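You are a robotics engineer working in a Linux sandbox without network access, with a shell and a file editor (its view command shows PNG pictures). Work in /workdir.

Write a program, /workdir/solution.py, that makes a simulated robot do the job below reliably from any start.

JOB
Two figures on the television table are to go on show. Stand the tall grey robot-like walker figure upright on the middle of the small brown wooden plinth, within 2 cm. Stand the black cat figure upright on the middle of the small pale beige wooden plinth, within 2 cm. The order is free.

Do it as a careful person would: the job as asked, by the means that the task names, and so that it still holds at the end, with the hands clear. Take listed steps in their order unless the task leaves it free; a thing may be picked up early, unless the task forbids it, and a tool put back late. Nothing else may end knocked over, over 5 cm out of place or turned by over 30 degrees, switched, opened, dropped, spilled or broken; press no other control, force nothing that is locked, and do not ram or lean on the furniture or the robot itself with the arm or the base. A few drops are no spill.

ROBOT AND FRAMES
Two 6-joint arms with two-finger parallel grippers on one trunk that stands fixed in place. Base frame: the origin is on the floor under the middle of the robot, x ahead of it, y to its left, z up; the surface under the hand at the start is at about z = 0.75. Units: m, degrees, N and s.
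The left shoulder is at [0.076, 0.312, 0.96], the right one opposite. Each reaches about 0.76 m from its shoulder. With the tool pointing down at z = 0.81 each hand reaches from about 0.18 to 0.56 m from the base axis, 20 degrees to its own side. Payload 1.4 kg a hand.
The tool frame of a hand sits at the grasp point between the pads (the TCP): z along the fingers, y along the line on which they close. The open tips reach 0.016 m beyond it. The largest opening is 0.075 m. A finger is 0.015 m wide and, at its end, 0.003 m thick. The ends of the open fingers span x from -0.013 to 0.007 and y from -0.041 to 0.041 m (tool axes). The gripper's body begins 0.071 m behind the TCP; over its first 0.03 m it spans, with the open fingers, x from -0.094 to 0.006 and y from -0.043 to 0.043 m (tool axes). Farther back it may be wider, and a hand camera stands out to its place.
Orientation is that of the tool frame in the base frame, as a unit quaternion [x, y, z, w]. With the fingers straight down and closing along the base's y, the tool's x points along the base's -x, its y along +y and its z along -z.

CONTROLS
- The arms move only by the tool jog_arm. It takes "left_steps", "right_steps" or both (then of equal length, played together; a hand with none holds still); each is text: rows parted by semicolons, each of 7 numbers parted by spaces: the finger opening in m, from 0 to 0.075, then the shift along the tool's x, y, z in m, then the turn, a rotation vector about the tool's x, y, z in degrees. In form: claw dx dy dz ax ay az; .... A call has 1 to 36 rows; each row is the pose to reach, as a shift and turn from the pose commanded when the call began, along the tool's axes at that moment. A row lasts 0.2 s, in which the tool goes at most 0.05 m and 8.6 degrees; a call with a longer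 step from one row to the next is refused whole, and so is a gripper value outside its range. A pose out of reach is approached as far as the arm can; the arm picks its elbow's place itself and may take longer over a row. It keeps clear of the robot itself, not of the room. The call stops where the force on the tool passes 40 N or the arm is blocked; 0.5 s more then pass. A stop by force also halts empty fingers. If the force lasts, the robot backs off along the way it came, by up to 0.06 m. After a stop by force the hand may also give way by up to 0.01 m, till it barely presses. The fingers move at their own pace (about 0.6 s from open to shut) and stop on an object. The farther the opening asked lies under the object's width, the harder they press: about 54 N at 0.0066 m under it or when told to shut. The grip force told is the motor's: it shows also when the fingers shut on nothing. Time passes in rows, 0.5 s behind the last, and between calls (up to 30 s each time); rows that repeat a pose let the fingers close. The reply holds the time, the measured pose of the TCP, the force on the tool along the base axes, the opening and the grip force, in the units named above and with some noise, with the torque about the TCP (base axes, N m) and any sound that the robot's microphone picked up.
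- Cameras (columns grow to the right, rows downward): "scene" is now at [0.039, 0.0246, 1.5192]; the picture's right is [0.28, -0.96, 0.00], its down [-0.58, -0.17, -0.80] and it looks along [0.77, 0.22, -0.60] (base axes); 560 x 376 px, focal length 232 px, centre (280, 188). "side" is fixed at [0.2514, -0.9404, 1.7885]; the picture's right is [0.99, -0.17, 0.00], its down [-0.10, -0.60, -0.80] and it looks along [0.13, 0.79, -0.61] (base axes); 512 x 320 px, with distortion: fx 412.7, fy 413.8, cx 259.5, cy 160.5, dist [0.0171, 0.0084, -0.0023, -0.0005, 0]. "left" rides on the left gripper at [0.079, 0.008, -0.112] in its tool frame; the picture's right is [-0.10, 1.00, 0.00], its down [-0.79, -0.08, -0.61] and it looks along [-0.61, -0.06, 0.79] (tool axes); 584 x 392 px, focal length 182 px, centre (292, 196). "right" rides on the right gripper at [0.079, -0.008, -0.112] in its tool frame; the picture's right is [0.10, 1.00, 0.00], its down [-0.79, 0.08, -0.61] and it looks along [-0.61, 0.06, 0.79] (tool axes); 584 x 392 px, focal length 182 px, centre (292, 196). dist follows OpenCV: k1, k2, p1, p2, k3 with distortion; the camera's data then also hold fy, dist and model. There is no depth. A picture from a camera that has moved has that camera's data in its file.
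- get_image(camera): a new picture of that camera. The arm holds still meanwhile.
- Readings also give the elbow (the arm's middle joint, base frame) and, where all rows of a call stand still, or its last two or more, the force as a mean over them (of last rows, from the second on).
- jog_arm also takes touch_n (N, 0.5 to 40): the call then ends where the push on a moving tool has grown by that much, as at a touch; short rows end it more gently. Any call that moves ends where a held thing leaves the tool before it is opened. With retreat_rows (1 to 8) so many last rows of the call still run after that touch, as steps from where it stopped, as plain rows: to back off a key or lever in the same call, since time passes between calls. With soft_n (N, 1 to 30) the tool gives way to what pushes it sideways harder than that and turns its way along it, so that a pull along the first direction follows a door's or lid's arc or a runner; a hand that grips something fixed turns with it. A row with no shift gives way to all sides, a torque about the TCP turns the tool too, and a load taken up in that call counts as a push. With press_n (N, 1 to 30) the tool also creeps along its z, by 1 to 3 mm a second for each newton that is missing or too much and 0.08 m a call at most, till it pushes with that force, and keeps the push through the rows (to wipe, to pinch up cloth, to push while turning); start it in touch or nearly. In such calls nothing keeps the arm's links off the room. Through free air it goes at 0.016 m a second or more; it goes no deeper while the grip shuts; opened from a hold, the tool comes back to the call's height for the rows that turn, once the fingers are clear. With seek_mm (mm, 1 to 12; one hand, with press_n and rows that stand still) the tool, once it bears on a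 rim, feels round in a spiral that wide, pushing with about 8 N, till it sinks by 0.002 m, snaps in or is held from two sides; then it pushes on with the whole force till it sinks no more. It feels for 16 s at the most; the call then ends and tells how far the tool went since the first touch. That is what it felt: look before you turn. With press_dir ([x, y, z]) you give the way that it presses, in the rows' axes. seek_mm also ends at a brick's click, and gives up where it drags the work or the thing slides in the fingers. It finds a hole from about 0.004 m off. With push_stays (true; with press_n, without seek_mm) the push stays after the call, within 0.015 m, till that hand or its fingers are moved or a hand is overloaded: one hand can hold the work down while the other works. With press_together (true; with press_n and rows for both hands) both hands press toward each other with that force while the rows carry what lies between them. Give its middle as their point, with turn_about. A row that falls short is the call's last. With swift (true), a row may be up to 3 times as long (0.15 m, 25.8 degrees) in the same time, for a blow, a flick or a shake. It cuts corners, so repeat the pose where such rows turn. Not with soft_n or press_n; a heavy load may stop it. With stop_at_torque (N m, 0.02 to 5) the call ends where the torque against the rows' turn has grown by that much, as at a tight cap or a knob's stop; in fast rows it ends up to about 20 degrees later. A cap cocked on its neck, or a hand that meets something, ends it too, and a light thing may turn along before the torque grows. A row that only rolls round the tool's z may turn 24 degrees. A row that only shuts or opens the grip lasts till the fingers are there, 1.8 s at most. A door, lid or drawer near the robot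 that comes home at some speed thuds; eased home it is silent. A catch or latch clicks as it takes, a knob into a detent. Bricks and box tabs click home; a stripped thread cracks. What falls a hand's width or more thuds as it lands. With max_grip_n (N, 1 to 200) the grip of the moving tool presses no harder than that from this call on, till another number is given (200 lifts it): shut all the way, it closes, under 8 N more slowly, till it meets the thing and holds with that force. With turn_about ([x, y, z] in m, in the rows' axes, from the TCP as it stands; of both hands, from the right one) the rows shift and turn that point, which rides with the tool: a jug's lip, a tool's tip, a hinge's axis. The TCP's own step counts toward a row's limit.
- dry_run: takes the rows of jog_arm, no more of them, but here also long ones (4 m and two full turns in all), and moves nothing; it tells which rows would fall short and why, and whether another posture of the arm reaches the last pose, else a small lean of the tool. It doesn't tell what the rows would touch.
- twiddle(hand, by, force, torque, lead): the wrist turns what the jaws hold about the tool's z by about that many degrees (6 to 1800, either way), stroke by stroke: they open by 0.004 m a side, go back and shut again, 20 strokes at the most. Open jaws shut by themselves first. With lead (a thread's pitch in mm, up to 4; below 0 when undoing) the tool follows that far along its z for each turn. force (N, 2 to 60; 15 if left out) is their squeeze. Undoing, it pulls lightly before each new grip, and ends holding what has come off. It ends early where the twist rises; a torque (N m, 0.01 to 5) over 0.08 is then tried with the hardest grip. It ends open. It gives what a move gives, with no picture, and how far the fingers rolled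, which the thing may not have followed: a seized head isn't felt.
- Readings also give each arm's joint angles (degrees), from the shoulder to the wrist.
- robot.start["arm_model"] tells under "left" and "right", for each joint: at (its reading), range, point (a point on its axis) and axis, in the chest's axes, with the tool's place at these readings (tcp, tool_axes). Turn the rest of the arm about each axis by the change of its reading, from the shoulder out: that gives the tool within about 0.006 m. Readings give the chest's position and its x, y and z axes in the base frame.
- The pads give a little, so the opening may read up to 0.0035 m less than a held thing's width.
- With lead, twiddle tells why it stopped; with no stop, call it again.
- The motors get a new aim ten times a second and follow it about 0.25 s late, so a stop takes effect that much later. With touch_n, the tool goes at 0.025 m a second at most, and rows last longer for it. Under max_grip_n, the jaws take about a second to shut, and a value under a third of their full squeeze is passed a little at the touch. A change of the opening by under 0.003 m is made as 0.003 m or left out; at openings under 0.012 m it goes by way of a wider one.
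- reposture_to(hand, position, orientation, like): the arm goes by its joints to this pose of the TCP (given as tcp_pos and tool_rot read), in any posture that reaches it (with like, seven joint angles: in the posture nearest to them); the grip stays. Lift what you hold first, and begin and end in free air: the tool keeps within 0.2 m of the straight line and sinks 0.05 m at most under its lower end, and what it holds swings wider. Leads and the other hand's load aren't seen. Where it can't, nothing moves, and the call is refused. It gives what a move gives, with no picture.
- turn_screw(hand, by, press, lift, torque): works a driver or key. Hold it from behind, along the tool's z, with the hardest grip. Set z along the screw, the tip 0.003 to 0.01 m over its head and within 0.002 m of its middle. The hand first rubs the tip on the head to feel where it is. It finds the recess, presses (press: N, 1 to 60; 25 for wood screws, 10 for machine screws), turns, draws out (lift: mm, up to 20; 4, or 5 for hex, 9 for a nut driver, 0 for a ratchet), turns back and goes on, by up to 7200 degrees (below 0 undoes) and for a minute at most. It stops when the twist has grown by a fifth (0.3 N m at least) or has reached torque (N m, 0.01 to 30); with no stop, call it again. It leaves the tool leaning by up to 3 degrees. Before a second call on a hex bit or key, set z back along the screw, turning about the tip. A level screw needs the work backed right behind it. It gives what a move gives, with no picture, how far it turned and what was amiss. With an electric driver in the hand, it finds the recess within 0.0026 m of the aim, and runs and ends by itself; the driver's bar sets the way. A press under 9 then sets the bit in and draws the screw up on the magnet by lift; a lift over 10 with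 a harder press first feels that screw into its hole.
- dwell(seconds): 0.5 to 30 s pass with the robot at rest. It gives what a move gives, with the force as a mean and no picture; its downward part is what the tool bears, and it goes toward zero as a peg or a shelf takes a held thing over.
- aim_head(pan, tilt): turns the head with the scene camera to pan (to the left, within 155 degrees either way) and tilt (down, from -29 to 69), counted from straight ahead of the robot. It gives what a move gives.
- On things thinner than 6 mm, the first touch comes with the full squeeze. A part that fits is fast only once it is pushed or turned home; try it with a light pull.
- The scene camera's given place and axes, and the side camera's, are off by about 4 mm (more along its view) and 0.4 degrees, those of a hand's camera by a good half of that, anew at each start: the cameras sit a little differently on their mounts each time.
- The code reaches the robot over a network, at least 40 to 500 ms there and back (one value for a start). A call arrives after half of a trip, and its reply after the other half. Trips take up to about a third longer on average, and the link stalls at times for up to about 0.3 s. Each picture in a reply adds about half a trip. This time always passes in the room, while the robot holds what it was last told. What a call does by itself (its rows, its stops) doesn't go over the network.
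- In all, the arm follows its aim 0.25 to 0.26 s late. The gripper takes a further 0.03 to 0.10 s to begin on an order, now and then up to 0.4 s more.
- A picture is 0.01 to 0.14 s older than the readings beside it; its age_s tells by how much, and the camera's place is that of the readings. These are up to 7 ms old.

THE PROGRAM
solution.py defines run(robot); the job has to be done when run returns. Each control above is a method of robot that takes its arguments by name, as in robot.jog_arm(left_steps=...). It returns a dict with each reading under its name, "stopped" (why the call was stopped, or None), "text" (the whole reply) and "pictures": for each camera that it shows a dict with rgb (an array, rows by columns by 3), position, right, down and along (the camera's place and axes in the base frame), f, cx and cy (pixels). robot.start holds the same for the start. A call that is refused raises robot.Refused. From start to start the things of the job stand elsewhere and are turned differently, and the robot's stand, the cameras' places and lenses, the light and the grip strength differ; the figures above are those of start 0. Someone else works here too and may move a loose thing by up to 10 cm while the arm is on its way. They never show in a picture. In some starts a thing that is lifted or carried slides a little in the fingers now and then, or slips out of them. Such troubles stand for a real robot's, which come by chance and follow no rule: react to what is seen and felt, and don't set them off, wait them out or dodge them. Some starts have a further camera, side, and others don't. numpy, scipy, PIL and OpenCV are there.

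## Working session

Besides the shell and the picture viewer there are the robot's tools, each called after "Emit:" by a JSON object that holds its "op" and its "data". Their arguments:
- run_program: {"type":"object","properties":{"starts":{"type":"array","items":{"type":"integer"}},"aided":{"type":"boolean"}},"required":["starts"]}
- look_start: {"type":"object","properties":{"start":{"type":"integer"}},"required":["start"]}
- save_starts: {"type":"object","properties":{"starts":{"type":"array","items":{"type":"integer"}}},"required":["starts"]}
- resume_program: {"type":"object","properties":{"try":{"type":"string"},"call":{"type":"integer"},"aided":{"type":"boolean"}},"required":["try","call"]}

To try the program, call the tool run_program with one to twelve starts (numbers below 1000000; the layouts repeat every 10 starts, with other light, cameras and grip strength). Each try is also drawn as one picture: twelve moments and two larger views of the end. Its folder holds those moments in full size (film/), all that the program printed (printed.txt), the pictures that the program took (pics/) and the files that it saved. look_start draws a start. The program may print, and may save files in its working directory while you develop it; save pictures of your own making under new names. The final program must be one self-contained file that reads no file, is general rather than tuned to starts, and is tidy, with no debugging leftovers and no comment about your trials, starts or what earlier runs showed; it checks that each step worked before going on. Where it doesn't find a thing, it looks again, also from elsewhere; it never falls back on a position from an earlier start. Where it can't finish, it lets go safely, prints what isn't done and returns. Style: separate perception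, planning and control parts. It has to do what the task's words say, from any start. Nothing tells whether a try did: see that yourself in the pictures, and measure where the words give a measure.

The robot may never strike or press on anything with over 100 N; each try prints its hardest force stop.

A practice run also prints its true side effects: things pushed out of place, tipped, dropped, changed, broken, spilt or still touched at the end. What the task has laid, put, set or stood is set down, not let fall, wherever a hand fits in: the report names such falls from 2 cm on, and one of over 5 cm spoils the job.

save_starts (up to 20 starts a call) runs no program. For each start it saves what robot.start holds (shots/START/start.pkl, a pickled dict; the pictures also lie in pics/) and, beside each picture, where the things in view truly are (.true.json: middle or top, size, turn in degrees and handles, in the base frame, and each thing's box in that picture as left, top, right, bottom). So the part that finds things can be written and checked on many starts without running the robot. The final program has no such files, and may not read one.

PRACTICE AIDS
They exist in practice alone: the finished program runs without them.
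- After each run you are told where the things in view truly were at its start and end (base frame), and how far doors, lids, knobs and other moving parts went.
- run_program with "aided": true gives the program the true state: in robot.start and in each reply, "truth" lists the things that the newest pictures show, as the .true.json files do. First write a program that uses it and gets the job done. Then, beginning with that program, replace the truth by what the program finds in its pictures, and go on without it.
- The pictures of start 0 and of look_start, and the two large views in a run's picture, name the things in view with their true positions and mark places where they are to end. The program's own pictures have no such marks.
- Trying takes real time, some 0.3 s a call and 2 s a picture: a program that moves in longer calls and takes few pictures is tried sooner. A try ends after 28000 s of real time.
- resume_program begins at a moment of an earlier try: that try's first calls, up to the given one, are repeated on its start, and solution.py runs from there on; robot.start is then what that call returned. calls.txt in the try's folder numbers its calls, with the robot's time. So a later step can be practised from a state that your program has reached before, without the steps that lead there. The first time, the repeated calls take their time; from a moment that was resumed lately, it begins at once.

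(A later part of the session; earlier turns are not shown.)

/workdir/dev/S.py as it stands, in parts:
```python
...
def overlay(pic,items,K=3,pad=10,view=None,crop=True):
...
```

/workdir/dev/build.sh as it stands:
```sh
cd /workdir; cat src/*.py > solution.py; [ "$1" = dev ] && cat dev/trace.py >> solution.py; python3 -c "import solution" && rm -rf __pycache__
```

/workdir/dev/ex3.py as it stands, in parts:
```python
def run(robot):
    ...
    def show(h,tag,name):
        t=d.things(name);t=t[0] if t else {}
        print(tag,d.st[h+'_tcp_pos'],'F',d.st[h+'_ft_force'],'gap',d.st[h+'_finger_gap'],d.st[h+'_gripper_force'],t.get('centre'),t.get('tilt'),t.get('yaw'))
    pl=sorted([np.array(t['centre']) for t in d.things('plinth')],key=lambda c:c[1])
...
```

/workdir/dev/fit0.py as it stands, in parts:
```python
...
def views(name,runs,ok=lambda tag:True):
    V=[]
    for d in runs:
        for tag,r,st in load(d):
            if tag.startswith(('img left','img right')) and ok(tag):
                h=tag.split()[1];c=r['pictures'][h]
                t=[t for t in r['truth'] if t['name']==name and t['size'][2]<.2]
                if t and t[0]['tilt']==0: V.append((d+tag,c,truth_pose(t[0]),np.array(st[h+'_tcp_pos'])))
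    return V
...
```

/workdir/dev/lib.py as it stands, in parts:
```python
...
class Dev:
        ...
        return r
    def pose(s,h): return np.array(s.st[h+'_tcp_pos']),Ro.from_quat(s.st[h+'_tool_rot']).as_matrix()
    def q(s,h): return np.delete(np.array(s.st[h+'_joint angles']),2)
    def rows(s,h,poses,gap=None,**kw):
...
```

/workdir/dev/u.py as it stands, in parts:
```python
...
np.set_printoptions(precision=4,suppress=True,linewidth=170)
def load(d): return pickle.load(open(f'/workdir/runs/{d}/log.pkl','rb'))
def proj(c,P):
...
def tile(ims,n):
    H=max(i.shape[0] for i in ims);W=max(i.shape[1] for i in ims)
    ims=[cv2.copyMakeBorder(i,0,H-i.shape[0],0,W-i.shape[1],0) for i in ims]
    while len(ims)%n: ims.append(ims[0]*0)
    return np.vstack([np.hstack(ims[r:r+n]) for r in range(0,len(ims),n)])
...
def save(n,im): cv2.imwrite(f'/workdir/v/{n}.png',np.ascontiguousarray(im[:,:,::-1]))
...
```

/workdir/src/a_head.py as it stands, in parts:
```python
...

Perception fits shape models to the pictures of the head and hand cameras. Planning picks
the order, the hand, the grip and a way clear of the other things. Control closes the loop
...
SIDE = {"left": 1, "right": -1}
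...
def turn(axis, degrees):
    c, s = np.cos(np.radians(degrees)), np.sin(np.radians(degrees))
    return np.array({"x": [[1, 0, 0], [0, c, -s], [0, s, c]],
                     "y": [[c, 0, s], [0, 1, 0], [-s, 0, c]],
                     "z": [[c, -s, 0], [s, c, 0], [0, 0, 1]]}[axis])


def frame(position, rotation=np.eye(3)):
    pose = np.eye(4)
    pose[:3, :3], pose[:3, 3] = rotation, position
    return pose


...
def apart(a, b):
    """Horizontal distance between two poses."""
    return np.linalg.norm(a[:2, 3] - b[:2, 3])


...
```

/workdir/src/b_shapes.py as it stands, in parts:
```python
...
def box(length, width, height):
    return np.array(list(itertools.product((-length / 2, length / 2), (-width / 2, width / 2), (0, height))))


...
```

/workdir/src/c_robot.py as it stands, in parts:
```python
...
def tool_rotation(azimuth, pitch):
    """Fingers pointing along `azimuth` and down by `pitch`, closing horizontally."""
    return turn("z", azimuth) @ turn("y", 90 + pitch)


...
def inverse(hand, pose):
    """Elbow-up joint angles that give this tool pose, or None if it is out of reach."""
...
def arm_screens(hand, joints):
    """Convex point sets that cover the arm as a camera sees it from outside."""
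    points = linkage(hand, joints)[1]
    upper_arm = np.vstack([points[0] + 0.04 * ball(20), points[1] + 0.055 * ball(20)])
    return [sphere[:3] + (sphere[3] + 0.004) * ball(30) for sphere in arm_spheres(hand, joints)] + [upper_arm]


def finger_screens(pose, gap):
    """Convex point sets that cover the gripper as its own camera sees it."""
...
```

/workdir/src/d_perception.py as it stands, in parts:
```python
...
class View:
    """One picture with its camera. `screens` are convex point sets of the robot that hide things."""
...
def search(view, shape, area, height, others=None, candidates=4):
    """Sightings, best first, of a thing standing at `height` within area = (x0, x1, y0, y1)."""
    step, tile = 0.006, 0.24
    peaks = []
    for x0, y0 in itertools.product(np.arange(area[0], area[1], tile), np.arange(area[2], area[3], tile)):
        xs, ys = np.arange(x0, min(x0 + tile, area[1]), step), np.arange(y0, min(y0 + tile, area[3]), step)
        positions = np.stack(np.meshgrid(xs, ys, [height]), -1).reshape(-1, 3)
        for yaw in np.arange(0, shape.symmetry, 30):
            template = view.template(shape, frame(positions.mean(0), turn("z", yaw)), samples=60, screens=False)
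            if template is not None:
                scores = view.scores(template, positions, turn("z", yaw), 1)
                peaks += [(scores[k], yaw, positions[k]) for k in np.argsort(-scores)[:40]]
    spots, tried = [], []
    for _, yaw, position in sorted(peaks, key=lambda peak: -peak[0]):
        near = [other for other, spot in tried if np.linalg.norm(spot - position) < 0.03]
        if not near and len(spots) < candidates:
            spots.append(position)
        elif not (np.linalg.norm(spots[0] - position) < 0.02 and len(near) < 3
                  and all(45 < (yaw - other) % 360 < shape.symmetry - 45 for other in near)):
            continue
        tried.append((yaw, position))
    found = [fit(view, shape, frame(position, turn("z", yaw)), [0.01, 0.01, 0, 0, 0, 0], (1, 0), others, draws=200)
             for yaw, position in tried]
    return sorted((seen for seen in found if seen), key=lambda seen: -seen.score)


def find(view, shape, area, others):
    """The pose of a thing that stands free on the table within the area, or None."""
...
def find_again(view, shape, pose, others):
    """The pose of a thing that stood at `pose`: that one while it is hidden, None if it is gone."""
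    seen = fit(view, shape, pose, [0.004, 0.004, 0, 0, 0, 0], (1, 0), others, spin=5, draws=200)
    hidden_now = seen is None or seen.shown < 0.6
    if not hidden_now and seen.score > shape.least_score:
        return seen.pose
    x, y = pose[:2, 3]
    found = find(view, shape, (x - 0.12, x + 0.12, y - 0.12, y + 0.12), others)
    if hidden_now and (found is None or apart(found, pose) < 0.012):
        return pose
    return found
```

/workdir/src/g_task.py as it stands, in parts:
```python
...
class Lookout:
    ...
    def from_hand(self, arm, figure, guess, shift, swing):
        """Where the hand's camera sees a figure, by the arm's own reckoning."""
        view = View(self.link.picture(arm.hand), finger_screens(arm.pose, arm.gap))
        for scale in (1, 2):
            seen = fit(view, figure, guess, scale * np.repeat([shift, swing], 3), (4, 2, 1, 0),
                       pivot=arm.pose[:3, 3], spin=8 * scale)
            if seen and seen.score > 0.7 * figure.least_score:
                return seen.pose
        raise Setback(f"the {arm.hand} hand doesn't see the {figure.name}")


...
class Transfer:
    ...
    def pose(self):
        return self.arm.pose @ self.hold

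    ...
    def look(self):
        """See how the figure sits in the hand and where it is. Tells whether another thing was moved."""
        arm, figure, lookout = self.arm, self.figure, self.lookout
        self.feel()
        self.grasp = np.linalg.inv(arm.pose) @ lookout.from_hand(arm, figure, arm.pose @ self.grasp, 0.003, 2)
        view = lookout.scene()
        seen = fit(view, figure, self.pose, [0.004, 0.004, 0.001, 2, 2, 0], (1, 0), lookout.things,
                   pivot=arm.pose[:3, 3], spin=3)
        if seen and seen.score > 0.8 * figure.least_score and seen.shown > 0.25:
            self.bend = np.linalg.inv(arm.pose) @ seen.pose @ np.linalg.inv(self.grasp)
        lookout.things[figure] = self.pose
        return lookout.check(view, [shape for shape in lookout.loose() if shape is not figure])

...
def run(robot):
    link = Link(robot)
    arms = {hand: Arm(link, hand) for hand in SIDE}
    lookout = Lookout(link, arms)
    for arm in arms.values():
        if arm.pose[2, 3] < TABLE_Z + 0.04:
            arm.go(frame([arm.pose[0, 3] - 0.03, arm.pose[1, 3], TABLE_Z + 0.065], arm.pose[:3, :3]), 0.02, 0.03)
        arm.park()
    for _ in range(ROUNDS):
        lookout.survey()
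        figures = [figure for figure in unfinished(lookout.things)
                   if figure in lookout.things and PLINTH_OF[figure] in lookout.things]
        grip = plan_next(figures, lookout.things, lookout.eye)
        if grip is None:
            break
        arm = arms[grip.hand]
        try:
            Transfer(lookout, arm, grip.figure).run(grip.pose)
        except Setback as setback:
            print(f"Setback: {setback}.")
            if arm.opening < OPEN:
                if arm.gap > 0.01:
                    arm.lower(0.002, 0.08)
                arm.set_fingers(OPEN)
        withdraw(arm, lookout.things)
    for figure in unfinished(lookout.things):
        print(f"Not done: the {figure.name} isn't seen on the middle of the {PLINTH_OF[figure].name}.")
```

```bash
cd /workdir; cat runs/011_start0/trace.txt | head -5; head -80 runs/011_start1/trace.txt | cut -c1-200; cd dev; python3 - <<'E'
from S import *
for z in (.9,.95,1.0,1.01,1.02,1.03):
    print(z,inverse('right',frame([.367,-.3,z],tool_rotation(0,90))),inverse('right',frame([.367,-.3,z],tool_rotation(0,80))))
E
```

```text
#2 t4   park (2 calls) left
Traceback (most recent call last):
  File "solution.py", line 1187, in run
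    with contextlib.redirect_stdout(out): _run(robot)
                                          ~~~~^^^^^^^
#2 t4   park (2 calls) left
#4 t9   park (2 calls) right
#6 t10    search cat 1.79/1.00 [565 -123] y25 1.08/1.00 [566 -123] y89 0.93/1.00 [572 -122] y-153 err [2 -4 -0] tilt 0
#6 t10    search walker 2.02/0.98 [692 -59] y171 1.93/0.98 [689 -59] y160 1.91/0.98 [693 -59] y-1 err [2 -4 0] tilt 0
#6 t10    search beige plinth 2.80/1.00 [398 -118] y18 0.58/1.00 [424 98] y-1 0.42/1.00 [536 226] y40 err [3 -4 0] tilt 0
#6 t10    search brown plinth 2.49/1.00 [424 97] y-1 1.12/1.00 [408 -406] y4 0.65/1.00 [397 -117] y17 err [4 -3 0] tilt 0
#6 t10    search loudspeaker 2.31/0.93 [770 -225] y0 2.08/0.92 [780 -230] y84 1.79/0.86 [770 -216] y98 
#6 t10    search tent card 2.87/1.00 [527 226] y56 1.73/1.00 [445 511] y54 1.66/1.00 [449 479] y53 
#6 t10 PLAN cat right cost 2.0 pitch 25 az 19
#6 t10 Transfer.take
#8 t19    fit scene cat score 1.85 shown 0.83 at [566 -122 955] d [1 0 0] lean 0.0 err [3 -4 -0] tilt 0
#8 t19    fit scene walker score 2.08 shown 0.98 at [691 -59 955] d [-0 0 0] lean 0.0 err [1 -4 0] tilt 0
#8 t19    fit scene beige plinth score 2.82 shown 1.00 at [397 -118 955] d [-0 -0 0] lean 0.0 err [2 -4 0] tilt 0
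#8 t19    fit scene brown plinth score 2.52 shown 1.00 at [424 98 955] d [0 0 0] lean 0.0 err [4 -2 0] tilt 0
#10 t22   go (2 calls) right at [473 -154 1064] off [-0 0 -1] 0.3deg J3 115 lag [1 5 1 -2 3 1] F [1 -1 3]
#11 t22    fit scene cat score 1.58 shown 0.49 at [565 -122 955] d [-1 0 0] lean 0.0 err [2 -4 -0] tilt 0
#11 t22    search cat 1.56/0.50 [565 -122] y25 1.25/0.33 [565 -123] y-95 1.07/0.30 [568 -121] y-153 err [2 -4 -0] tilt 0
#11 t22    fit scene walker score 2.07 shown 0.98 at [691 -59 955] d [-0 0 0] lean 0.0 err [1 -4 0] tilt 0
#11 t22    fit scene beige plinth score 2.80 shown 1.00 at [398 -118 955] d [0 0 0] lean 0.0 err [3 -4 0] tilt 0
#11 t22    fit scene brown plinth score 2.52 shown 1.00 at [423 98 955] d [-0 0 0] lean 0.0 err [3 -2 0] tilt 0
#12 t22    fit right cat score 1.67 shown 1.00 at [563 -112 960] d [-3 10 5] lean 0.4 err [0 6 5] tilt 0
#14 t27   go (2 calls) right at [521 -122 1071] off [-1 1 0] 0.4deg J3 101 lag [1 6 -6 1 -5 0] F [-7 -2 -5]
#15 t27    fit scene cat score 1.83 shown 0.17 at [566 -122 955] d [0 1 0] lean 0.0 err [3 -4 -0] tilt 0
#15 t27    search cat 1.77/0.17 [566 -122] y30 1.58/0.17 [566 -120] y-92 1.29/0.19 [566 -121] y95 err [3 -4 -0] tilt 0
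#15 t27    fit scene walker score 2.06 shown 0.91 at [691 -59 955] d [0 -0 0] lean 0.0 err [1 -4 0] tilt 0
#15 t27    fit scene beige plinth score 2.87 shown 1.00 at [397 -118 955] d [-0 -0 0] lean 0.0 err [2 -4 0] tilt 0
#15 t27    fit scene brown plinth score 2.53 shown 1.00 at [423 98 955] d [0 -0 0] lean 0.0 err [3 -2 0] tilt 0
#16 t27    fit right cat score 1.64 shown 1.00 at [565 -113 960] d [2 -1 -0] lean 3.4 err [2 5 5] tilt 0
#17 t30   go (1 calls) right at [570 -108 1070] off [0 -0 -0] 0.3deg J3 92 lag [-4 5 -4 -8 -7 -3] F [-6 -2 -3]
#18 t30    fit right cat score 1.53 shown 0.56 at [565 -118 956] d [0 -5 -4] lean 4.1 err [2 0 1] tilt 0
#20 t33   go (2 calls) right at [570 -114 1067] off [0 0 0] 0.3deg J3 94 lag [1 -9 6 1 -1 3] F [5 1 1]
#21 t33    fit right cat score 1.53 shown 0.62 at [562 -116 956] d [-3 2 0] lean 4.0 err [-1 2 1] tilt 0
#22 t35   set_fingers (1 calls) gap 0.0480 at [569 -114 1068]
#22 t35 Transfer.lift
#24 t39   go (2 calls) right at [554 -119 1110] off [-1 0 -1] 0.5deg J3 88 lag [0 -14 -12 -27 -0 -1] F [5 1 -2]
#25 t39    fit right cat score 1.53 shown 0.54 at [549 -122 1001] d [4 -0 1] lean 4.9 err [2 3 4] tilt 1
#26 t39    fit scene cat score 2.01 shown 0.43 at [545 -127 999] d [-8 1 -0] lean 2.8 err [-2 -3 2] tilt 1
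#26 t39    fit scene walker score 2.04 shown 0.74 at [692 -59 955] d [1 -1 0] lean 0.0 err [2 -4 0] tilt 0
#26 t39    fit scene beige plinth score 2.92 shown 1.00 at [397 -118 955] d [0 0 0] lean 0.0 err [2 -4 0] tilt 0
#26 t39    fit scene brown plinth score 2.52 shown 1.00 at [424 98 955] d [0 -0 0] lean 0.0 err [4 -2 0] tilt 0
#26 t39   look (2 calls) head in hand [-7 1 -8] gap 48.0 foot [545 -127 999] lean 2.8 err [-2 -3 2] tilt 1
#26 t39 Transfer.carry
#28 t44   go (2 calls) right at [478 -110 1110] off [-0 -0 0] 0.2deg J3 103 lag [2 -13 -0 -23 5 1] F [6 3 2]
#29 t44    fit right cat score 1.49 shown 0.56 at [474 -118 1000] d [-2 -1 -1] lean 4.0 err [2 -1 2] tilt 3
#30 t44    fit scene cat score 1.54 shown 0.37 at [474 -125 998] d [4 -2 -1] lean 1.9 err [3 -8 1] tilt 3
#30 t44    fit scene walker score 2.09 shown 0.83 at [690 -59 955] d [-2 1 0] lean 0.0 err [0 -4 0] tilt 0
#30 t44    fit scene beige plinth score 2.94 shown 1.00 at [397 -117 955] d [0 0 0] lean 0.0 err [2 -3 0] tilt 0
#30 t44    fit scene brown plinth score 2.50 shown 1.00 at [424 98 955] d [0 0 0] lean 0.0 err [4 -2 0] tilt 0
#30 t44   look (2 calls) head in hand [-7 1 -6] gap 48.0 foot [474 -125 998] lean 1.9 err [3 -8 1] tilt 3
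#32 t48   go (2 calls) right at [406 -103 1112] off [-1 0 1] 0.2deg J3 109 lag [2 -10 -3 -14 8 4] F [3 1 -3]
#33 t48    fit right cat score 1.59 shown 0.56 at [398 -111 1002] d [1 1 0] lean 3.0 err [-1 1 1] tilt 4
#34 t48    fit scene cat score 1.15 shown 0.21 at [401 -119 1000] d [3 -1 0] lean 2.5 err [2 -8 0] tilt 4
#34 t48    fit scene walker score 2.08 shown 1.00 at [691 -59 955] d [1 -0 0] lean 0.0 err [1 -4 0] tilt 0
#34 t48    fit scene beige plinth score 0.89 shown 0.54 at [397 -117 955] d [-1 0 0] lean 0.0 err [2 -3 0] tilt 0
Traceback (most recent call last):
  File "solution.py", line 1187, in run
    with contextlib.redirect_stdout(out): _run(robot)
                                          ~~~~^^^^^^^
  File "solution.py", line 1108, in run
    Transfer(lookout, arm, grip.figure).run(grip.pose)
    ~~~~~~~~~~~~~~~~~~~~~~~~~~~~~~~~~~~~~~~^^^^^^^^^^^
  File "solution.py", line 1070, in run
    self.carry()
    ~~~~~~~~~~^^
  File "solution.py", line 1166, in g
    r=f(self,*a,**k)
  File "solution.py", line 1029, in carry
    if self.look():
       ~~~~~~~~~^^
  File "solution.py", line 1166, in g
    r=f(self,*a,**k)
  File "solution.py", line 1004, in look
    return lookout.check(view, [shape for shape in lookout.loose() if shape is not figure])
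           ~~~~~~~~~~~~~^^^^^^^^^^^^^^^^^^^^^^^^^^^^^^^^^^^^^^^^^^^^^^^^^^^^^^^^^^^^^^^^^^^
  File "solution.py", line 916, in check
    pose = find_again(view, shape, self.things[shape], without(self.things, shape))
  File "solution.py", line 543, in find_again
    found = find(view, shape, (x - 0.12, x + 0.12, y - 0.12, y + 0.12), others)
  File "solution.py", line 529, in find
    for seen in search(view, shape, area, TABLE_Z, others):
0.9 [ 0.     19.5273 99.9946 60.4781 90.      0.    ] [  0.      10.4483 110.6893  48.8624  90.       0.    ]
0.95 [ 0.     17.5643 91.0615 71.3742 90.      0.    ] [  0.       8.2346 101.6683  60.0971  90.       0.    ]
1.0 [ 0.     17.7342 79.4601 82.8057 90.      0.    ] [ 0.      8.1466 90.393  71.4604 90.      0.    ]
1.01 [ 0.     18.0595 76.7364 85.204  90.      0.    ] [ 0.     8.396 87.82  73.784 90.     0.   ]
1.02 None [ 0.      8.7406 85.1228 76.1365 90.      0.    ]
1.03 None [ 0.      9.1851 82.2896 78.5253 90.      0.    ]
```

```bash
cd /workdir/dev; cat >> S.py <<'E'
SHAPES={s.name:s for s in list(globals().values()) if isinstance(s,Shape)}
def rlog(run):
    d=glob.glob(f'/workdir/runs/{run}*')[0];return {e['n']:e for e in pickle.load(open(d+'/log.pkl','rb'))}
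def st_pose(e,h): return frame(e['state'][h+'_tcp_pos'],Rotation.from_quat(e['state'][h+'_tool_rot']).as_matrix())
def st_joints(e,h):
    q=inverse(h,st_pose(e,h));return np.delete(e['state'][h+'_joint angles'],2) if q is None else q
def eview(e):
    c=e['args']['camera'];p=e['reply']['pictures'][c]
    sc=finger_screens(st_pose(e,c),e['state'][c+'_finger_gap']) if c in SIDE else [x for h in SIDE for x in arm_screens(h,st_joints(e,h))]
    return p,View(p,sc)
def show(e,K=2,box=None,scr=True,items=None):
    p,v=eview(e)
    items=items if items is not None else [(SHAPES[n],s[0]) for n,g,s,o in e['notes'] if s]
    im=overlay(dict(p,down=[0,0,-1]),items,K,view=v,crop=False)
    if scr:
        m=cv2.resize(v.screened,(im.shape[1],im.shape[0]),interpolation=cv2.INTER_NEAREST)
        im[cv2.morphologyEx(m,cv2.MORPH_GRADIENT,np.ones((2,2)))>0]=(255,0,255)
    if box: im=im[box[1]*K:box[3]*K,box[0]*K:box[2]*K]
    im=np.ascontiguousarray(im[::-1,::-1] if p['down'][2]>0 else im)
    cv2.putText(im,str(e['n']),(5,18),0,.6,(255,255,0),2);return im
E
cat > t2.py <<'E'
from S import *
L=rlog('011_start1')
save('a',tile([show(L[n],3,(220,80,460,280)) for n in (11,15,30,34)],2))
save('b',tile([show(L[n],1) for n in (12,16,21,33)],2))
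E
python3 t2.py
```

```text
(no output)
```

View /workdir/v/a.png

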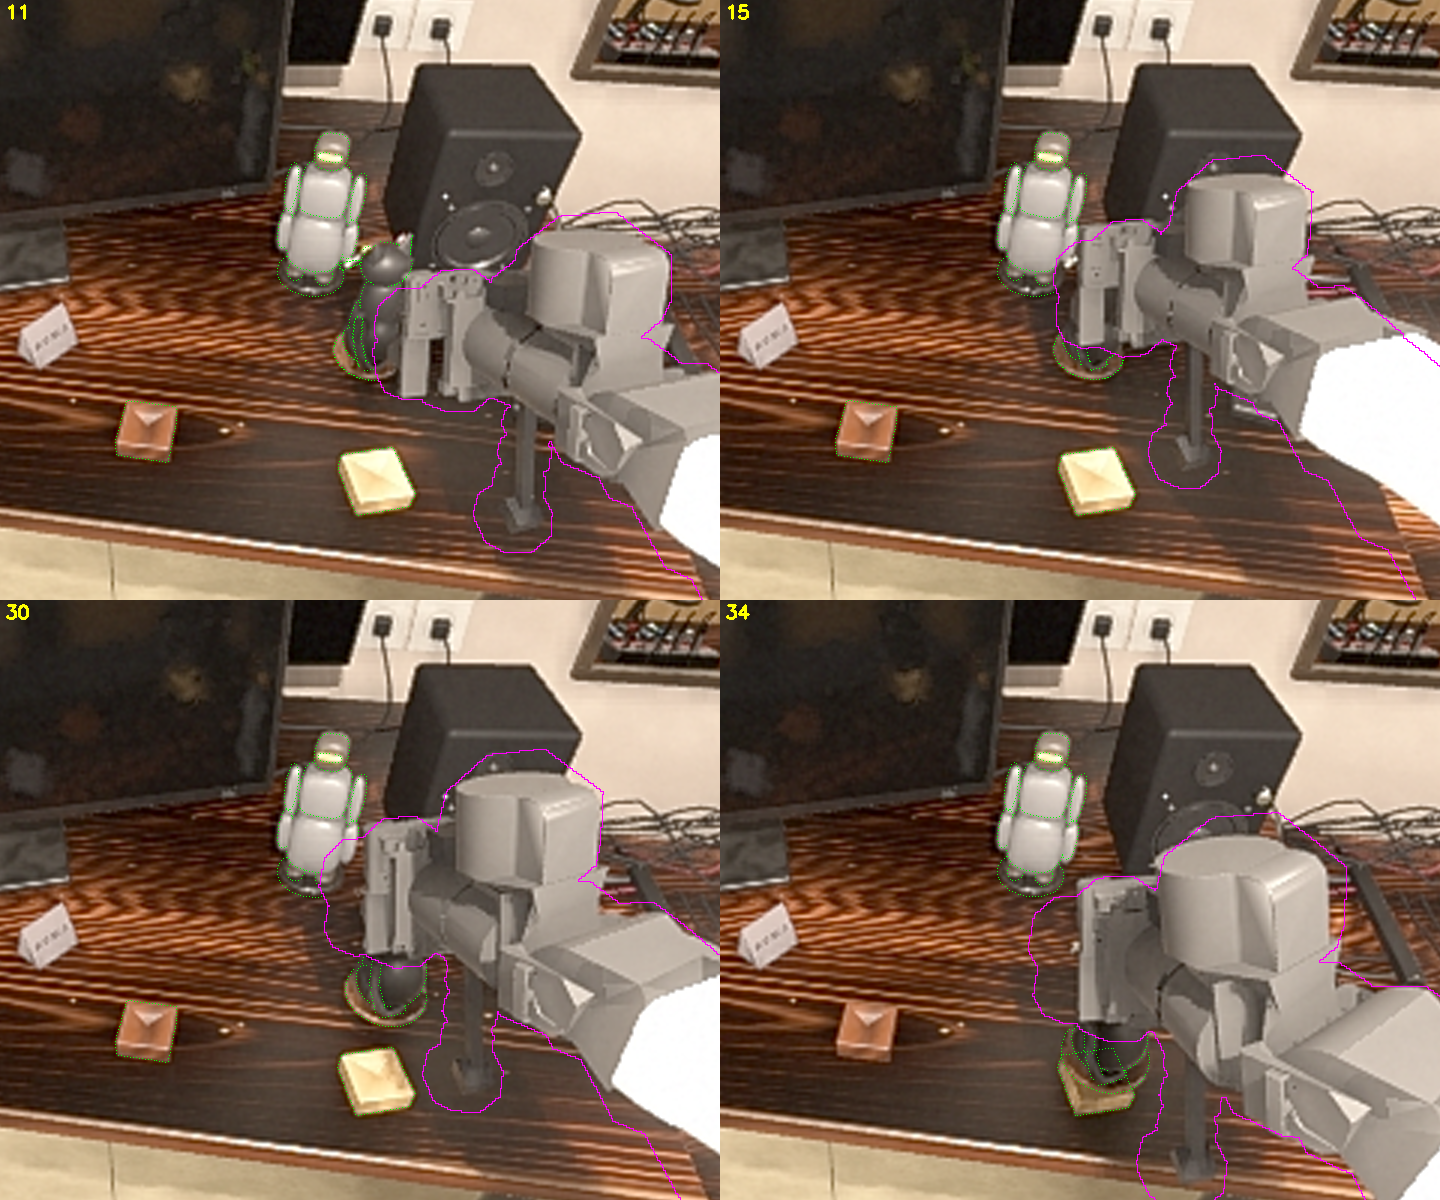

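View /workdir/v/b.png

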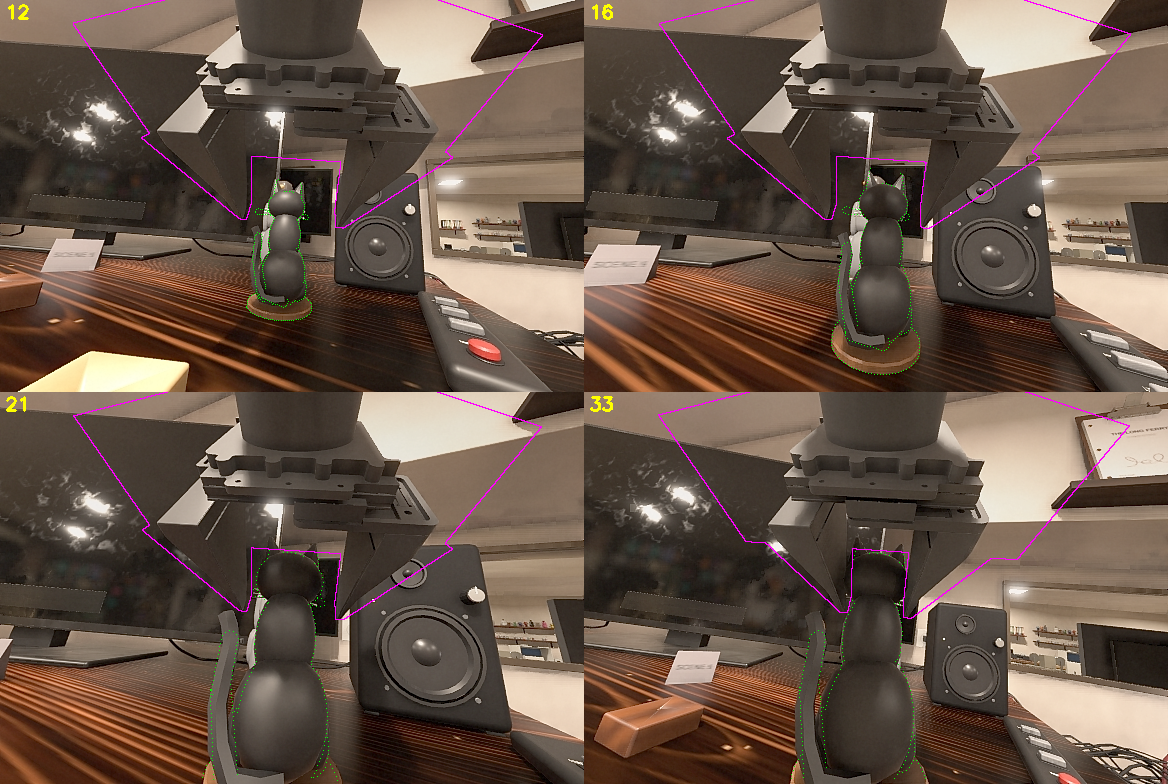

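```bash
cd /workdir; python3 - <<'E'
p='src/d_perception.py';s=open(p).read()
s=s.replace('''    step, tile = 0.006, 0.24
    peaks = []
    for x0, y0 in itertools.product(np.arange(area[0], area[1], tile), np.arange(area[2], area[3], tile)):
        xs, ys = np.arange(x0, min(x0 + tile, area[1]), step), np.arange(y0, min(y0 + tile, area[3]), step)
''','''    lines = [np.arange(low, high, 0.006) for low, high in (area[:2], area[2:])]
    peaks = []
    for xs, ys in itertools.product(*(np.array_split(values, len(values) // 44 + 1) for values in lines)):
''')
s=s.replace('''    hidden_now = seen is None or seen.shown < 0.6
    if not hidden_now and seen.score > shape.least_score:
        return seen.pose
    x, y = pose[:2, 3]
    found = find(view, shape, (x - 0.12, x + 0.12, y - 0.12, y + 0.12), others)
    if hidden_now and (found is None or apart(found, pose) < 0.012):
        return pose
    return found
''','''    if seen and seen.shown > 0.7 and seen.score > shape.least_score:
        return seen.pose
    x, y = pose[:2, 3]
    found = find(view, shape, (x - 0.12, x + 0.12, y - 0.12, y + 0.12), others)
    if found is not None and apart(found, pose) > 0.01:
        return found
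    return None if seen and seen.shown > 0.7 and seen.score < 0.45 * shape.least_score else pose
''')
open(p,'w').write(s)
p='src/g_task.py';s=open(p).read()
s=s.replace('''TABLE_Z + 0.065], arm.pose[:3, :3]), 0.02, 0.03)''','''TABLE_Z + 0.065], turn("y", -10) @ arm.pose[:3, :3]), 0.02, 0.03)''')
s=s.replace("seen.shown > 0.25","seen.shown > 0.12").replace("seen.score > 0.8 * figure.least_score","seen.score > 0.7 * figure.least_score")
open(p,'w').write(s)
E
sh dev/build.sh dev
```

```text
(no output)
```

Emit:
{"op": "run_program", "data": {"starts": [0,1,2,6], "aided": true}}

```text
start 0: the program ran to its end; ended at 403 s after 211 calls; force stops 0; side effects: none; picture: runs/012_start0/film.png
truly, at the start (base frame, m): walker figure middle [0.69, 0.145, 1.049], turned -100.0 degrees; plinth middle [0.42, 0.3, 0.966], turned 0.0 degrees; cat figure middle [0.566, 0.108, 1.032], turned 70.0 degrees; plinth middle [0.453, 0.077, 0.966], turned -15.0 degrees; sticky note pad middle [0.325, -0.41, 0.753], turned -70.0 degrees; disc mailer middle [0.455, -0.49, 0.756], turned 2.0 degrees; sticky note pad middle [0.322, -0.52, 0.753], turned -115.0 degrees; remote control power key middle [0.514, -0.077, 0.976], slid to -0.0 (shut 0.0, open 0.003); remote control input key middle [0.551, -0.084, 0.976], slid to -0.0 (shut 0.0, open 0.003); remote control middle [0.585, -0.09, 0.963], turned 80.0 degrees; remote control louder key middle [0.585, -0.09, 0.976], slid to -0.0 (shut 0.0, open 0.003); tent card middle [0.525, 0.43, 0.978], turned -35.0 degrees; tent card middle [0.437, 0.69, 0.987], turned -35.0 degrees; remote control quieter key middle [0.619, -0.096, 0.976], slid to -0.0 (shut 0.0, open 0.003); audio mixer mic pan knob middle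 [0.408, -0.63, 0.791], turned to 135.0 degrees (shut 0.0, open 270.0); audio mixer mic bass knob middle [0.433, -0.63, 0.794], turned to 135.0 degrees (shut 0.0, open 270.0)
truly, at the end (base frame, m): walker figure middle [0.69, 0.145, 1.049], turned -100.0 degrees; plinth middle [0.42, 0.3, 0.966], turned 0.0 degrees; cat figure middle [0.542, 0.122, 1.032], turned 68.0 degrees; plinth middle [0.453, 0.077, 0.966], turned -15.0 degrees; tent card middle [0.525, 0.43, 0.978], turned -35.0 degrees; tent card middle [0.437, 0.69, 0.987], turned -35.0 degrees; television middle [0.643, 0.68, 1.266], turned -70.0 degrees
truly, parts that move: remote control power key slides from 0 (shut) to 3 (open) mm: -0 at the start, -0 to -0 on the way, -0 at the end; remote control input key slides from 0 (shut) to 3 (open) mm: -0 at the start, -0 to -0 on the way, -0 at the end; remote control louder key slides from 0 (shut) to 3 (open) mm: -0 at the start, -0 to -0 on the way, -0 at the end; remote control quieter key slides from 0 (shut) to 3 (open) mm: -0 at the start, -0 to -0 on the way, -0 at the end; audio mixer mic pan knob turns from 0 (shut) to 270 (open) degrees: 135 at the start, 135 to 135 on the way, 135 at the end; audio mixer mic bass knob turns from 0 (shut) to 270 (open) degrees: 135 at the start, 135 to 135 on the way, 135 at the end; audio mixer mic level knob turns from 0 (shut) to 270 (open) degrees: 0 at the start, 0 to 0 on the way, 0 at the end; audio mixer mic treble knob turns from 0 (shut) to 270 (open) degrees: 135 at the start, 135 to 135 on the way, 135 at the end
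Setback: something was moved.
Setback: something was moved.
Setback: something was moved.
Setback: something was moved.
Setback: something was moved.
Setback: something was moved.
Setback: something was moved.
Setback: the brown plinth is no longer where it was.
Setback: the brown plinth is no longer where it was.
Setback: the brown plinth is no longer where it was.
Not done: the walker isn't seen on the middle of the brown plinth.
Not done: the cat isn't seen on the middle of the beige plinth. | calls 211 cpu 72

start 1: the program ran to its end; ended at 184 s after 127 calls; force stops 0; side effects: figure tall tipped; figure tall was dropped, not set down; picture: runs/012_start1/film.png
truly, at the start (base frame, m): walker figure middle [0.69, -0.055, 1.049], turned -100.0 degrees; plinth middle [0.42, 0.1, 0.966], turned 0.0 degrees; cat figure middle [0.562, -0.116, 1.032], turned 118.0 degrees; plinth middle [0.395, -0.114, 0.966], turned 17.0 degrees; tent card middle [0.525, 0.23, 0.978], turned -35.0 degrees; tent card middle [0.437, 0.49, 0.987], turned -35.0 degrees; sticky note pad middle [0.325, -0.61, 0.753], turned -70.0 degrees; remote control power key middle [0.514, -0.277, 0.976], slid to -0.0 (shut 0.0, open 0.003); walker figure middle [0.398, 0.649, 1.059], turned -70.0 degrees; remote control input key middle [0.551, -0.284, 0.976], slid to -0.0 (shut 0.0, open 0.003); remote control louder key middle [0.585, -0.29, 0.976], slid to -0.0 (shut 0.0, open 0.003); sticky note pad middle [0.322, -0.72, 0.753], turned -115.0 degrees; remote control middle [0.585, -0.29, 0.963], turned 80.0 degrees; remote control quieter key middle [0.619, -0.296, 0.976], slid to -0.0 (shut 0.0, open 0.003); disc mailer middle [0.455, -0.69, 0.756], turned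 2.0 degrees; television middle [0.643, 0.48, 1.266], turned -70.0 degrees
truly, at the end (base frame, m): walker figure middle [0.746, -0.069, 0.983], turned -107.0 degrees; plinth middle [0.42, 0.1, 0.966], turned 0.0 degrees; cat figure middle [0.397, -0.11, 1.054], turned 110.0 degrees; plinth middle [0.395, -0.114, 0.966], turned 17.0 degrees; tent card middle [0.437, 0.49, 0.987], turned -35.0 degrees; walker figure middle [0.398, 0.649, 1.059], turned -70.0 degrees; television middle [0.643, 0.48, 1.266], turned -70.0 degrees; remote control power key middle [0.514, -0.277, 0.976], slid to -0.0 (shut 0.0, open 0.003); remote control input key middle [0.551, -0.284, 0.976], slid to -0.0 (shut 0.0, open 0.003); tent card middle [0.525, 0.23, 0.978], turned -35.0 degrees; remote control louder key middle [0.585, -0.29, 0.976], slid to -0.0 (shut 0.0, open 0.003); remote control middle [0.585, -0.29, 0.963], turned 80.0 degrees; remote control quieter key middle [0.619, -0.296, 0.976], slid to -0.0 (shut 0.0, open 0.003)
truly, parts that move: remote control power key slides from 0 (shut) to 3 (open) mm: -0 at the start, -0 to -0 on the way, -0 at the end; remote control input key slides from 0 (shut) to 3 (open) mm: -0 at the start, -0 to -0 on the way, -0 at the end; remote control louder key slides from 0 (shut) to 3 (open) mm: -0 at the start, -0 to -0 on the way, -0 at the end; remote control quieter key slides from 0 (shut) to 3 (open) mm: -0 at the start, -0 to -0 on the way, -0 at the end; television speaker volume knob turns from 0 (shut) to 270 (open) degrees: 135 at the start, 135 to 135 on the way, 135 at the end; television power key slides from 0 (shut) to 3 (open) mm: -0 at the start, -0 to -0 on the way, -0 at the end
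#87 t118   ! stopped stopped in row 5 (left hand): the arm was blocked; the commanded pose is now the measured one
Setback: the left arm stopped: stopped in row 5 (left hand): the arm was blocked; the commanded pose is now the measured one.
#118 t168   ! stopped stopped in row 2 (left hand): the held thing left the tool; the commanded pose is now the measured one
Setback: the left arm stopped: stopped in row 2 (left hand): the held thing left the tool; the commanded pose is now the measured one.
Not done: the walker isn't seen on the middle of the brown plinth. | calls 127 cpu 21

start 2: the program ran to its end; ended at 134 s after 134 calls; force stops 0; side effects: none; picture: runs/012_start2/film.png
truly, at the start (base frame, m): walker figure middle [0.69, 0.045, 1.049], turned -100.0 degrees; plinth middle [0.42, 0.2, 0.966], turned 0.0 degrees; cat figure middle [0.577, 0.001, 1.032], turned -127.0 degrees; plinth middle [0.466, 0.01, 0.966], turned -114.0 degrees; sticky note pad middle [0.325, -0.51, 0.753], turned -70.0 degrees; disc mailer middle [0.455, -0.59, 0.756], turned 2.0 degrees; tent card middle [0.437, 0.59, 0.987], turned -35.0 degrees; sticky note pad middle [0.322, -0.62, 0.753], turned -115.0 degrees; remote control power key middle [0.514, -0.177, 0.976], slid to -0.0 (shut 0.0, open 0.003); remote control input key middle [0.551, -0.184, 0.976], slid to -0.0 (shut 0.0, open 0.003); remote control middle [0.585, -0.19, 0.963], turned 80.0 degrees; remote control louder key middle [0.585, -0.19, 0.976], slid to -0.0 (shut 0.0, open 0.003); tent card middle [0.525, 0.33, 0.978], turned -35.0 degrees; remote control quieter key middle [0.619, -0.196, 0.976], slid to -0.0 (shut 0.0, open 0.003); walker figure middle [0.398, 0.749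, 1.059], turned -70.0 degrees; audio mixer mic pan knob middle [0.408, -0.73, 0.791], turned to 135.0 degrees (shut 0.0, open 270.0)
truly, at the end (base frame, m): walker figure middle [0.425, 0.199, 1.071], turned -77.0 degrees; plinth middle [0.42, 0.2, 0.966], turned 0.0 degrees; cat figure middle [0.459, 0.012, 1.054], turned 179.0 degrees; plinth middle [0.466, 0.01, 0.966], turned -114.0 degrees; tent card middle [0.437, 0.59, 0.987], turned -35.0 degrees; tent card middle [0.525, 0.33, 0.978], turned -35.0 degrees; walker figure middle [0.398, 0.749, 1.059], turned -70.0 degrees; television middle [0.643, 0.58, 1.266], turned -70.0 degrees
truly, parts that move: remote control power key slides from 0 (shut) to 3 (open) mm: -0 at the start, -0 to -0 on the way, -0 at the end; remote control input key slides from 0 (shut) to 3 (open) mm: -0 at the start, -0 to -0 on the way, -0 at the end; remote control louder key slides from 0 (shut) to 3 (open) mm: -0 at the start, -0 to -0 on the way, -0 at the end; remote control quieter key slides from 0 (shut) to 3 (open) mm: -0 at the start, -0 to -0 on the way, -0 at the end; audio mixer mic pan knob turns from 0 (shut) to 270 (open) degrees: 135 at the start, 135 to 135 on the way, 135 at the end; audio mixer mic bass knob turns from 0 (shut) to 270 (open) degrees: 135 at the start, 135 to 135 on the way, 135 at the end; audio mixer mic treble knob turns from 0 (shut) to 270 (open) degrees: 135 at the start, 135 to 135 on the way, 135 at the end; television speaker volume knob turns from 0 (shut) to 270 (open) degrees: 135 at the start, 135 to 135 on the way, 135 at the end
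 | calls 134 cpu 22

start 6: the program ran to its end; ended at 131 s after 136 calls; force stops 0; side effects: none; picture: runs/012_start6/film.png
truly, at the start (base frame, m): walker figure middle [0.702, 0.008, 1.049], turned -2.0 degrees; plinth middle [0.42, 0.2, 0.966], turned 0.0 degrees; cat figure middle [0.559, -0.078, 1.032], turned 159.0 degrees; plinth middle [0.446, 0.023, 0.966], turned 34.0 degrees; sticky note pad middle [0.325, -0.51, 0.753], turned -70.0 degrees; disc mailer middle [0.455, -0.59, 0.756], turned 2.0 degrees; tent card middle [0.437, 0.59, 0.987], turned -35.0 degrees; sticky note pad middle [0.322, -0.62, 0.753], turned -115.0 degrees; remote control power key middle [0.514, -0.177, 0.976], slid to -0.0 (shut 0.0, open 0.003); remote control input key middle [0.551, -0.184, 0.976], slid to -0.0 (shut 0.0, open 0.003); remote control middle [0.585, -0.19, 0.963], turned 80.0 degrees; remote control louder key middle [0.585, -0.19, 0.976], slid to -0.0 (shut 0.0, open 0.003); tent card middle [0.525, 0.33, 0.978], turned -35.0 degrees; walker figure middle [0.398, 0.749, 1.059], turned -70.0 degrees; audio mixer mic level knob middle [0.383, -0.73, 0.788], turned to 0.0 degrees (shut 0.0, open 270.0); audio mixer mic pan knob middle [0.408, -0.73, 0.791], turned to 135.0 degrees (shut 0.0, open 270.0)
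truly, at the end (base frame, m): walker figure middle [0.419, 0.196, 1.071], turned 41.0 degrees; plinth middle [0.42, 0.2, 0.966], turned 0.0 degrees; cat figure middle [0.441, 0.032, 1.054], turned 174.0 degrees; plinth middle [0.446, 0.023, 0.966], turned 34.0 degrees; tent card middle [0.437, 0.59, 0.987], turned -35.0 degrees; tent card middle [0.525, 0.33, 0.978], turned -35.0 degrees; walker figure middle [0.398, 0.749, 1.059], turned -70.0 degrees; television middle [0.643, 0.58, 1.266], turned -70.0 degrees
truly, parts that move: remote control power key slides from 0 (shut) to 3 (open) mm: -0 at the start, -0 to -0 on the way, -0 at the end; remote control input key slides from 0 (shut) to 3 (open) mm: -0 at the start, -0 to -0 on the way, -0 at the end; remote control louder key slides from 0 (shut) to 3 (open) mm: -0 at the start, -0 to -0 on the way, -0 at the end; audio mixer mic level knob turns from 0 (shut) to 270 (open) degrees: 0 at the start, 0 to 0 on the way, 0 at the end; audio mixer mic pan knob turns from 0 (shut) to 270 (open) degrees: 135 at the start, 135 to 135 on the way, 135 at the end; audio mixer mic bass knob turns from 0 (shut) to 270 (open) degrees: 135 at the start, 135 to 135 on the way, 135 at the end; remote control quieter key slides from 0 (shut) to 3 (open) mm: -0 at the start, -0 to -0 on the way, -0 at the end; television speaker volume knob turns from 0 (shut) to 270 (open) degrees: 135 at the start, 135 to 135 on the way, 135 at the end
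 | calls 136 cpu 18
```

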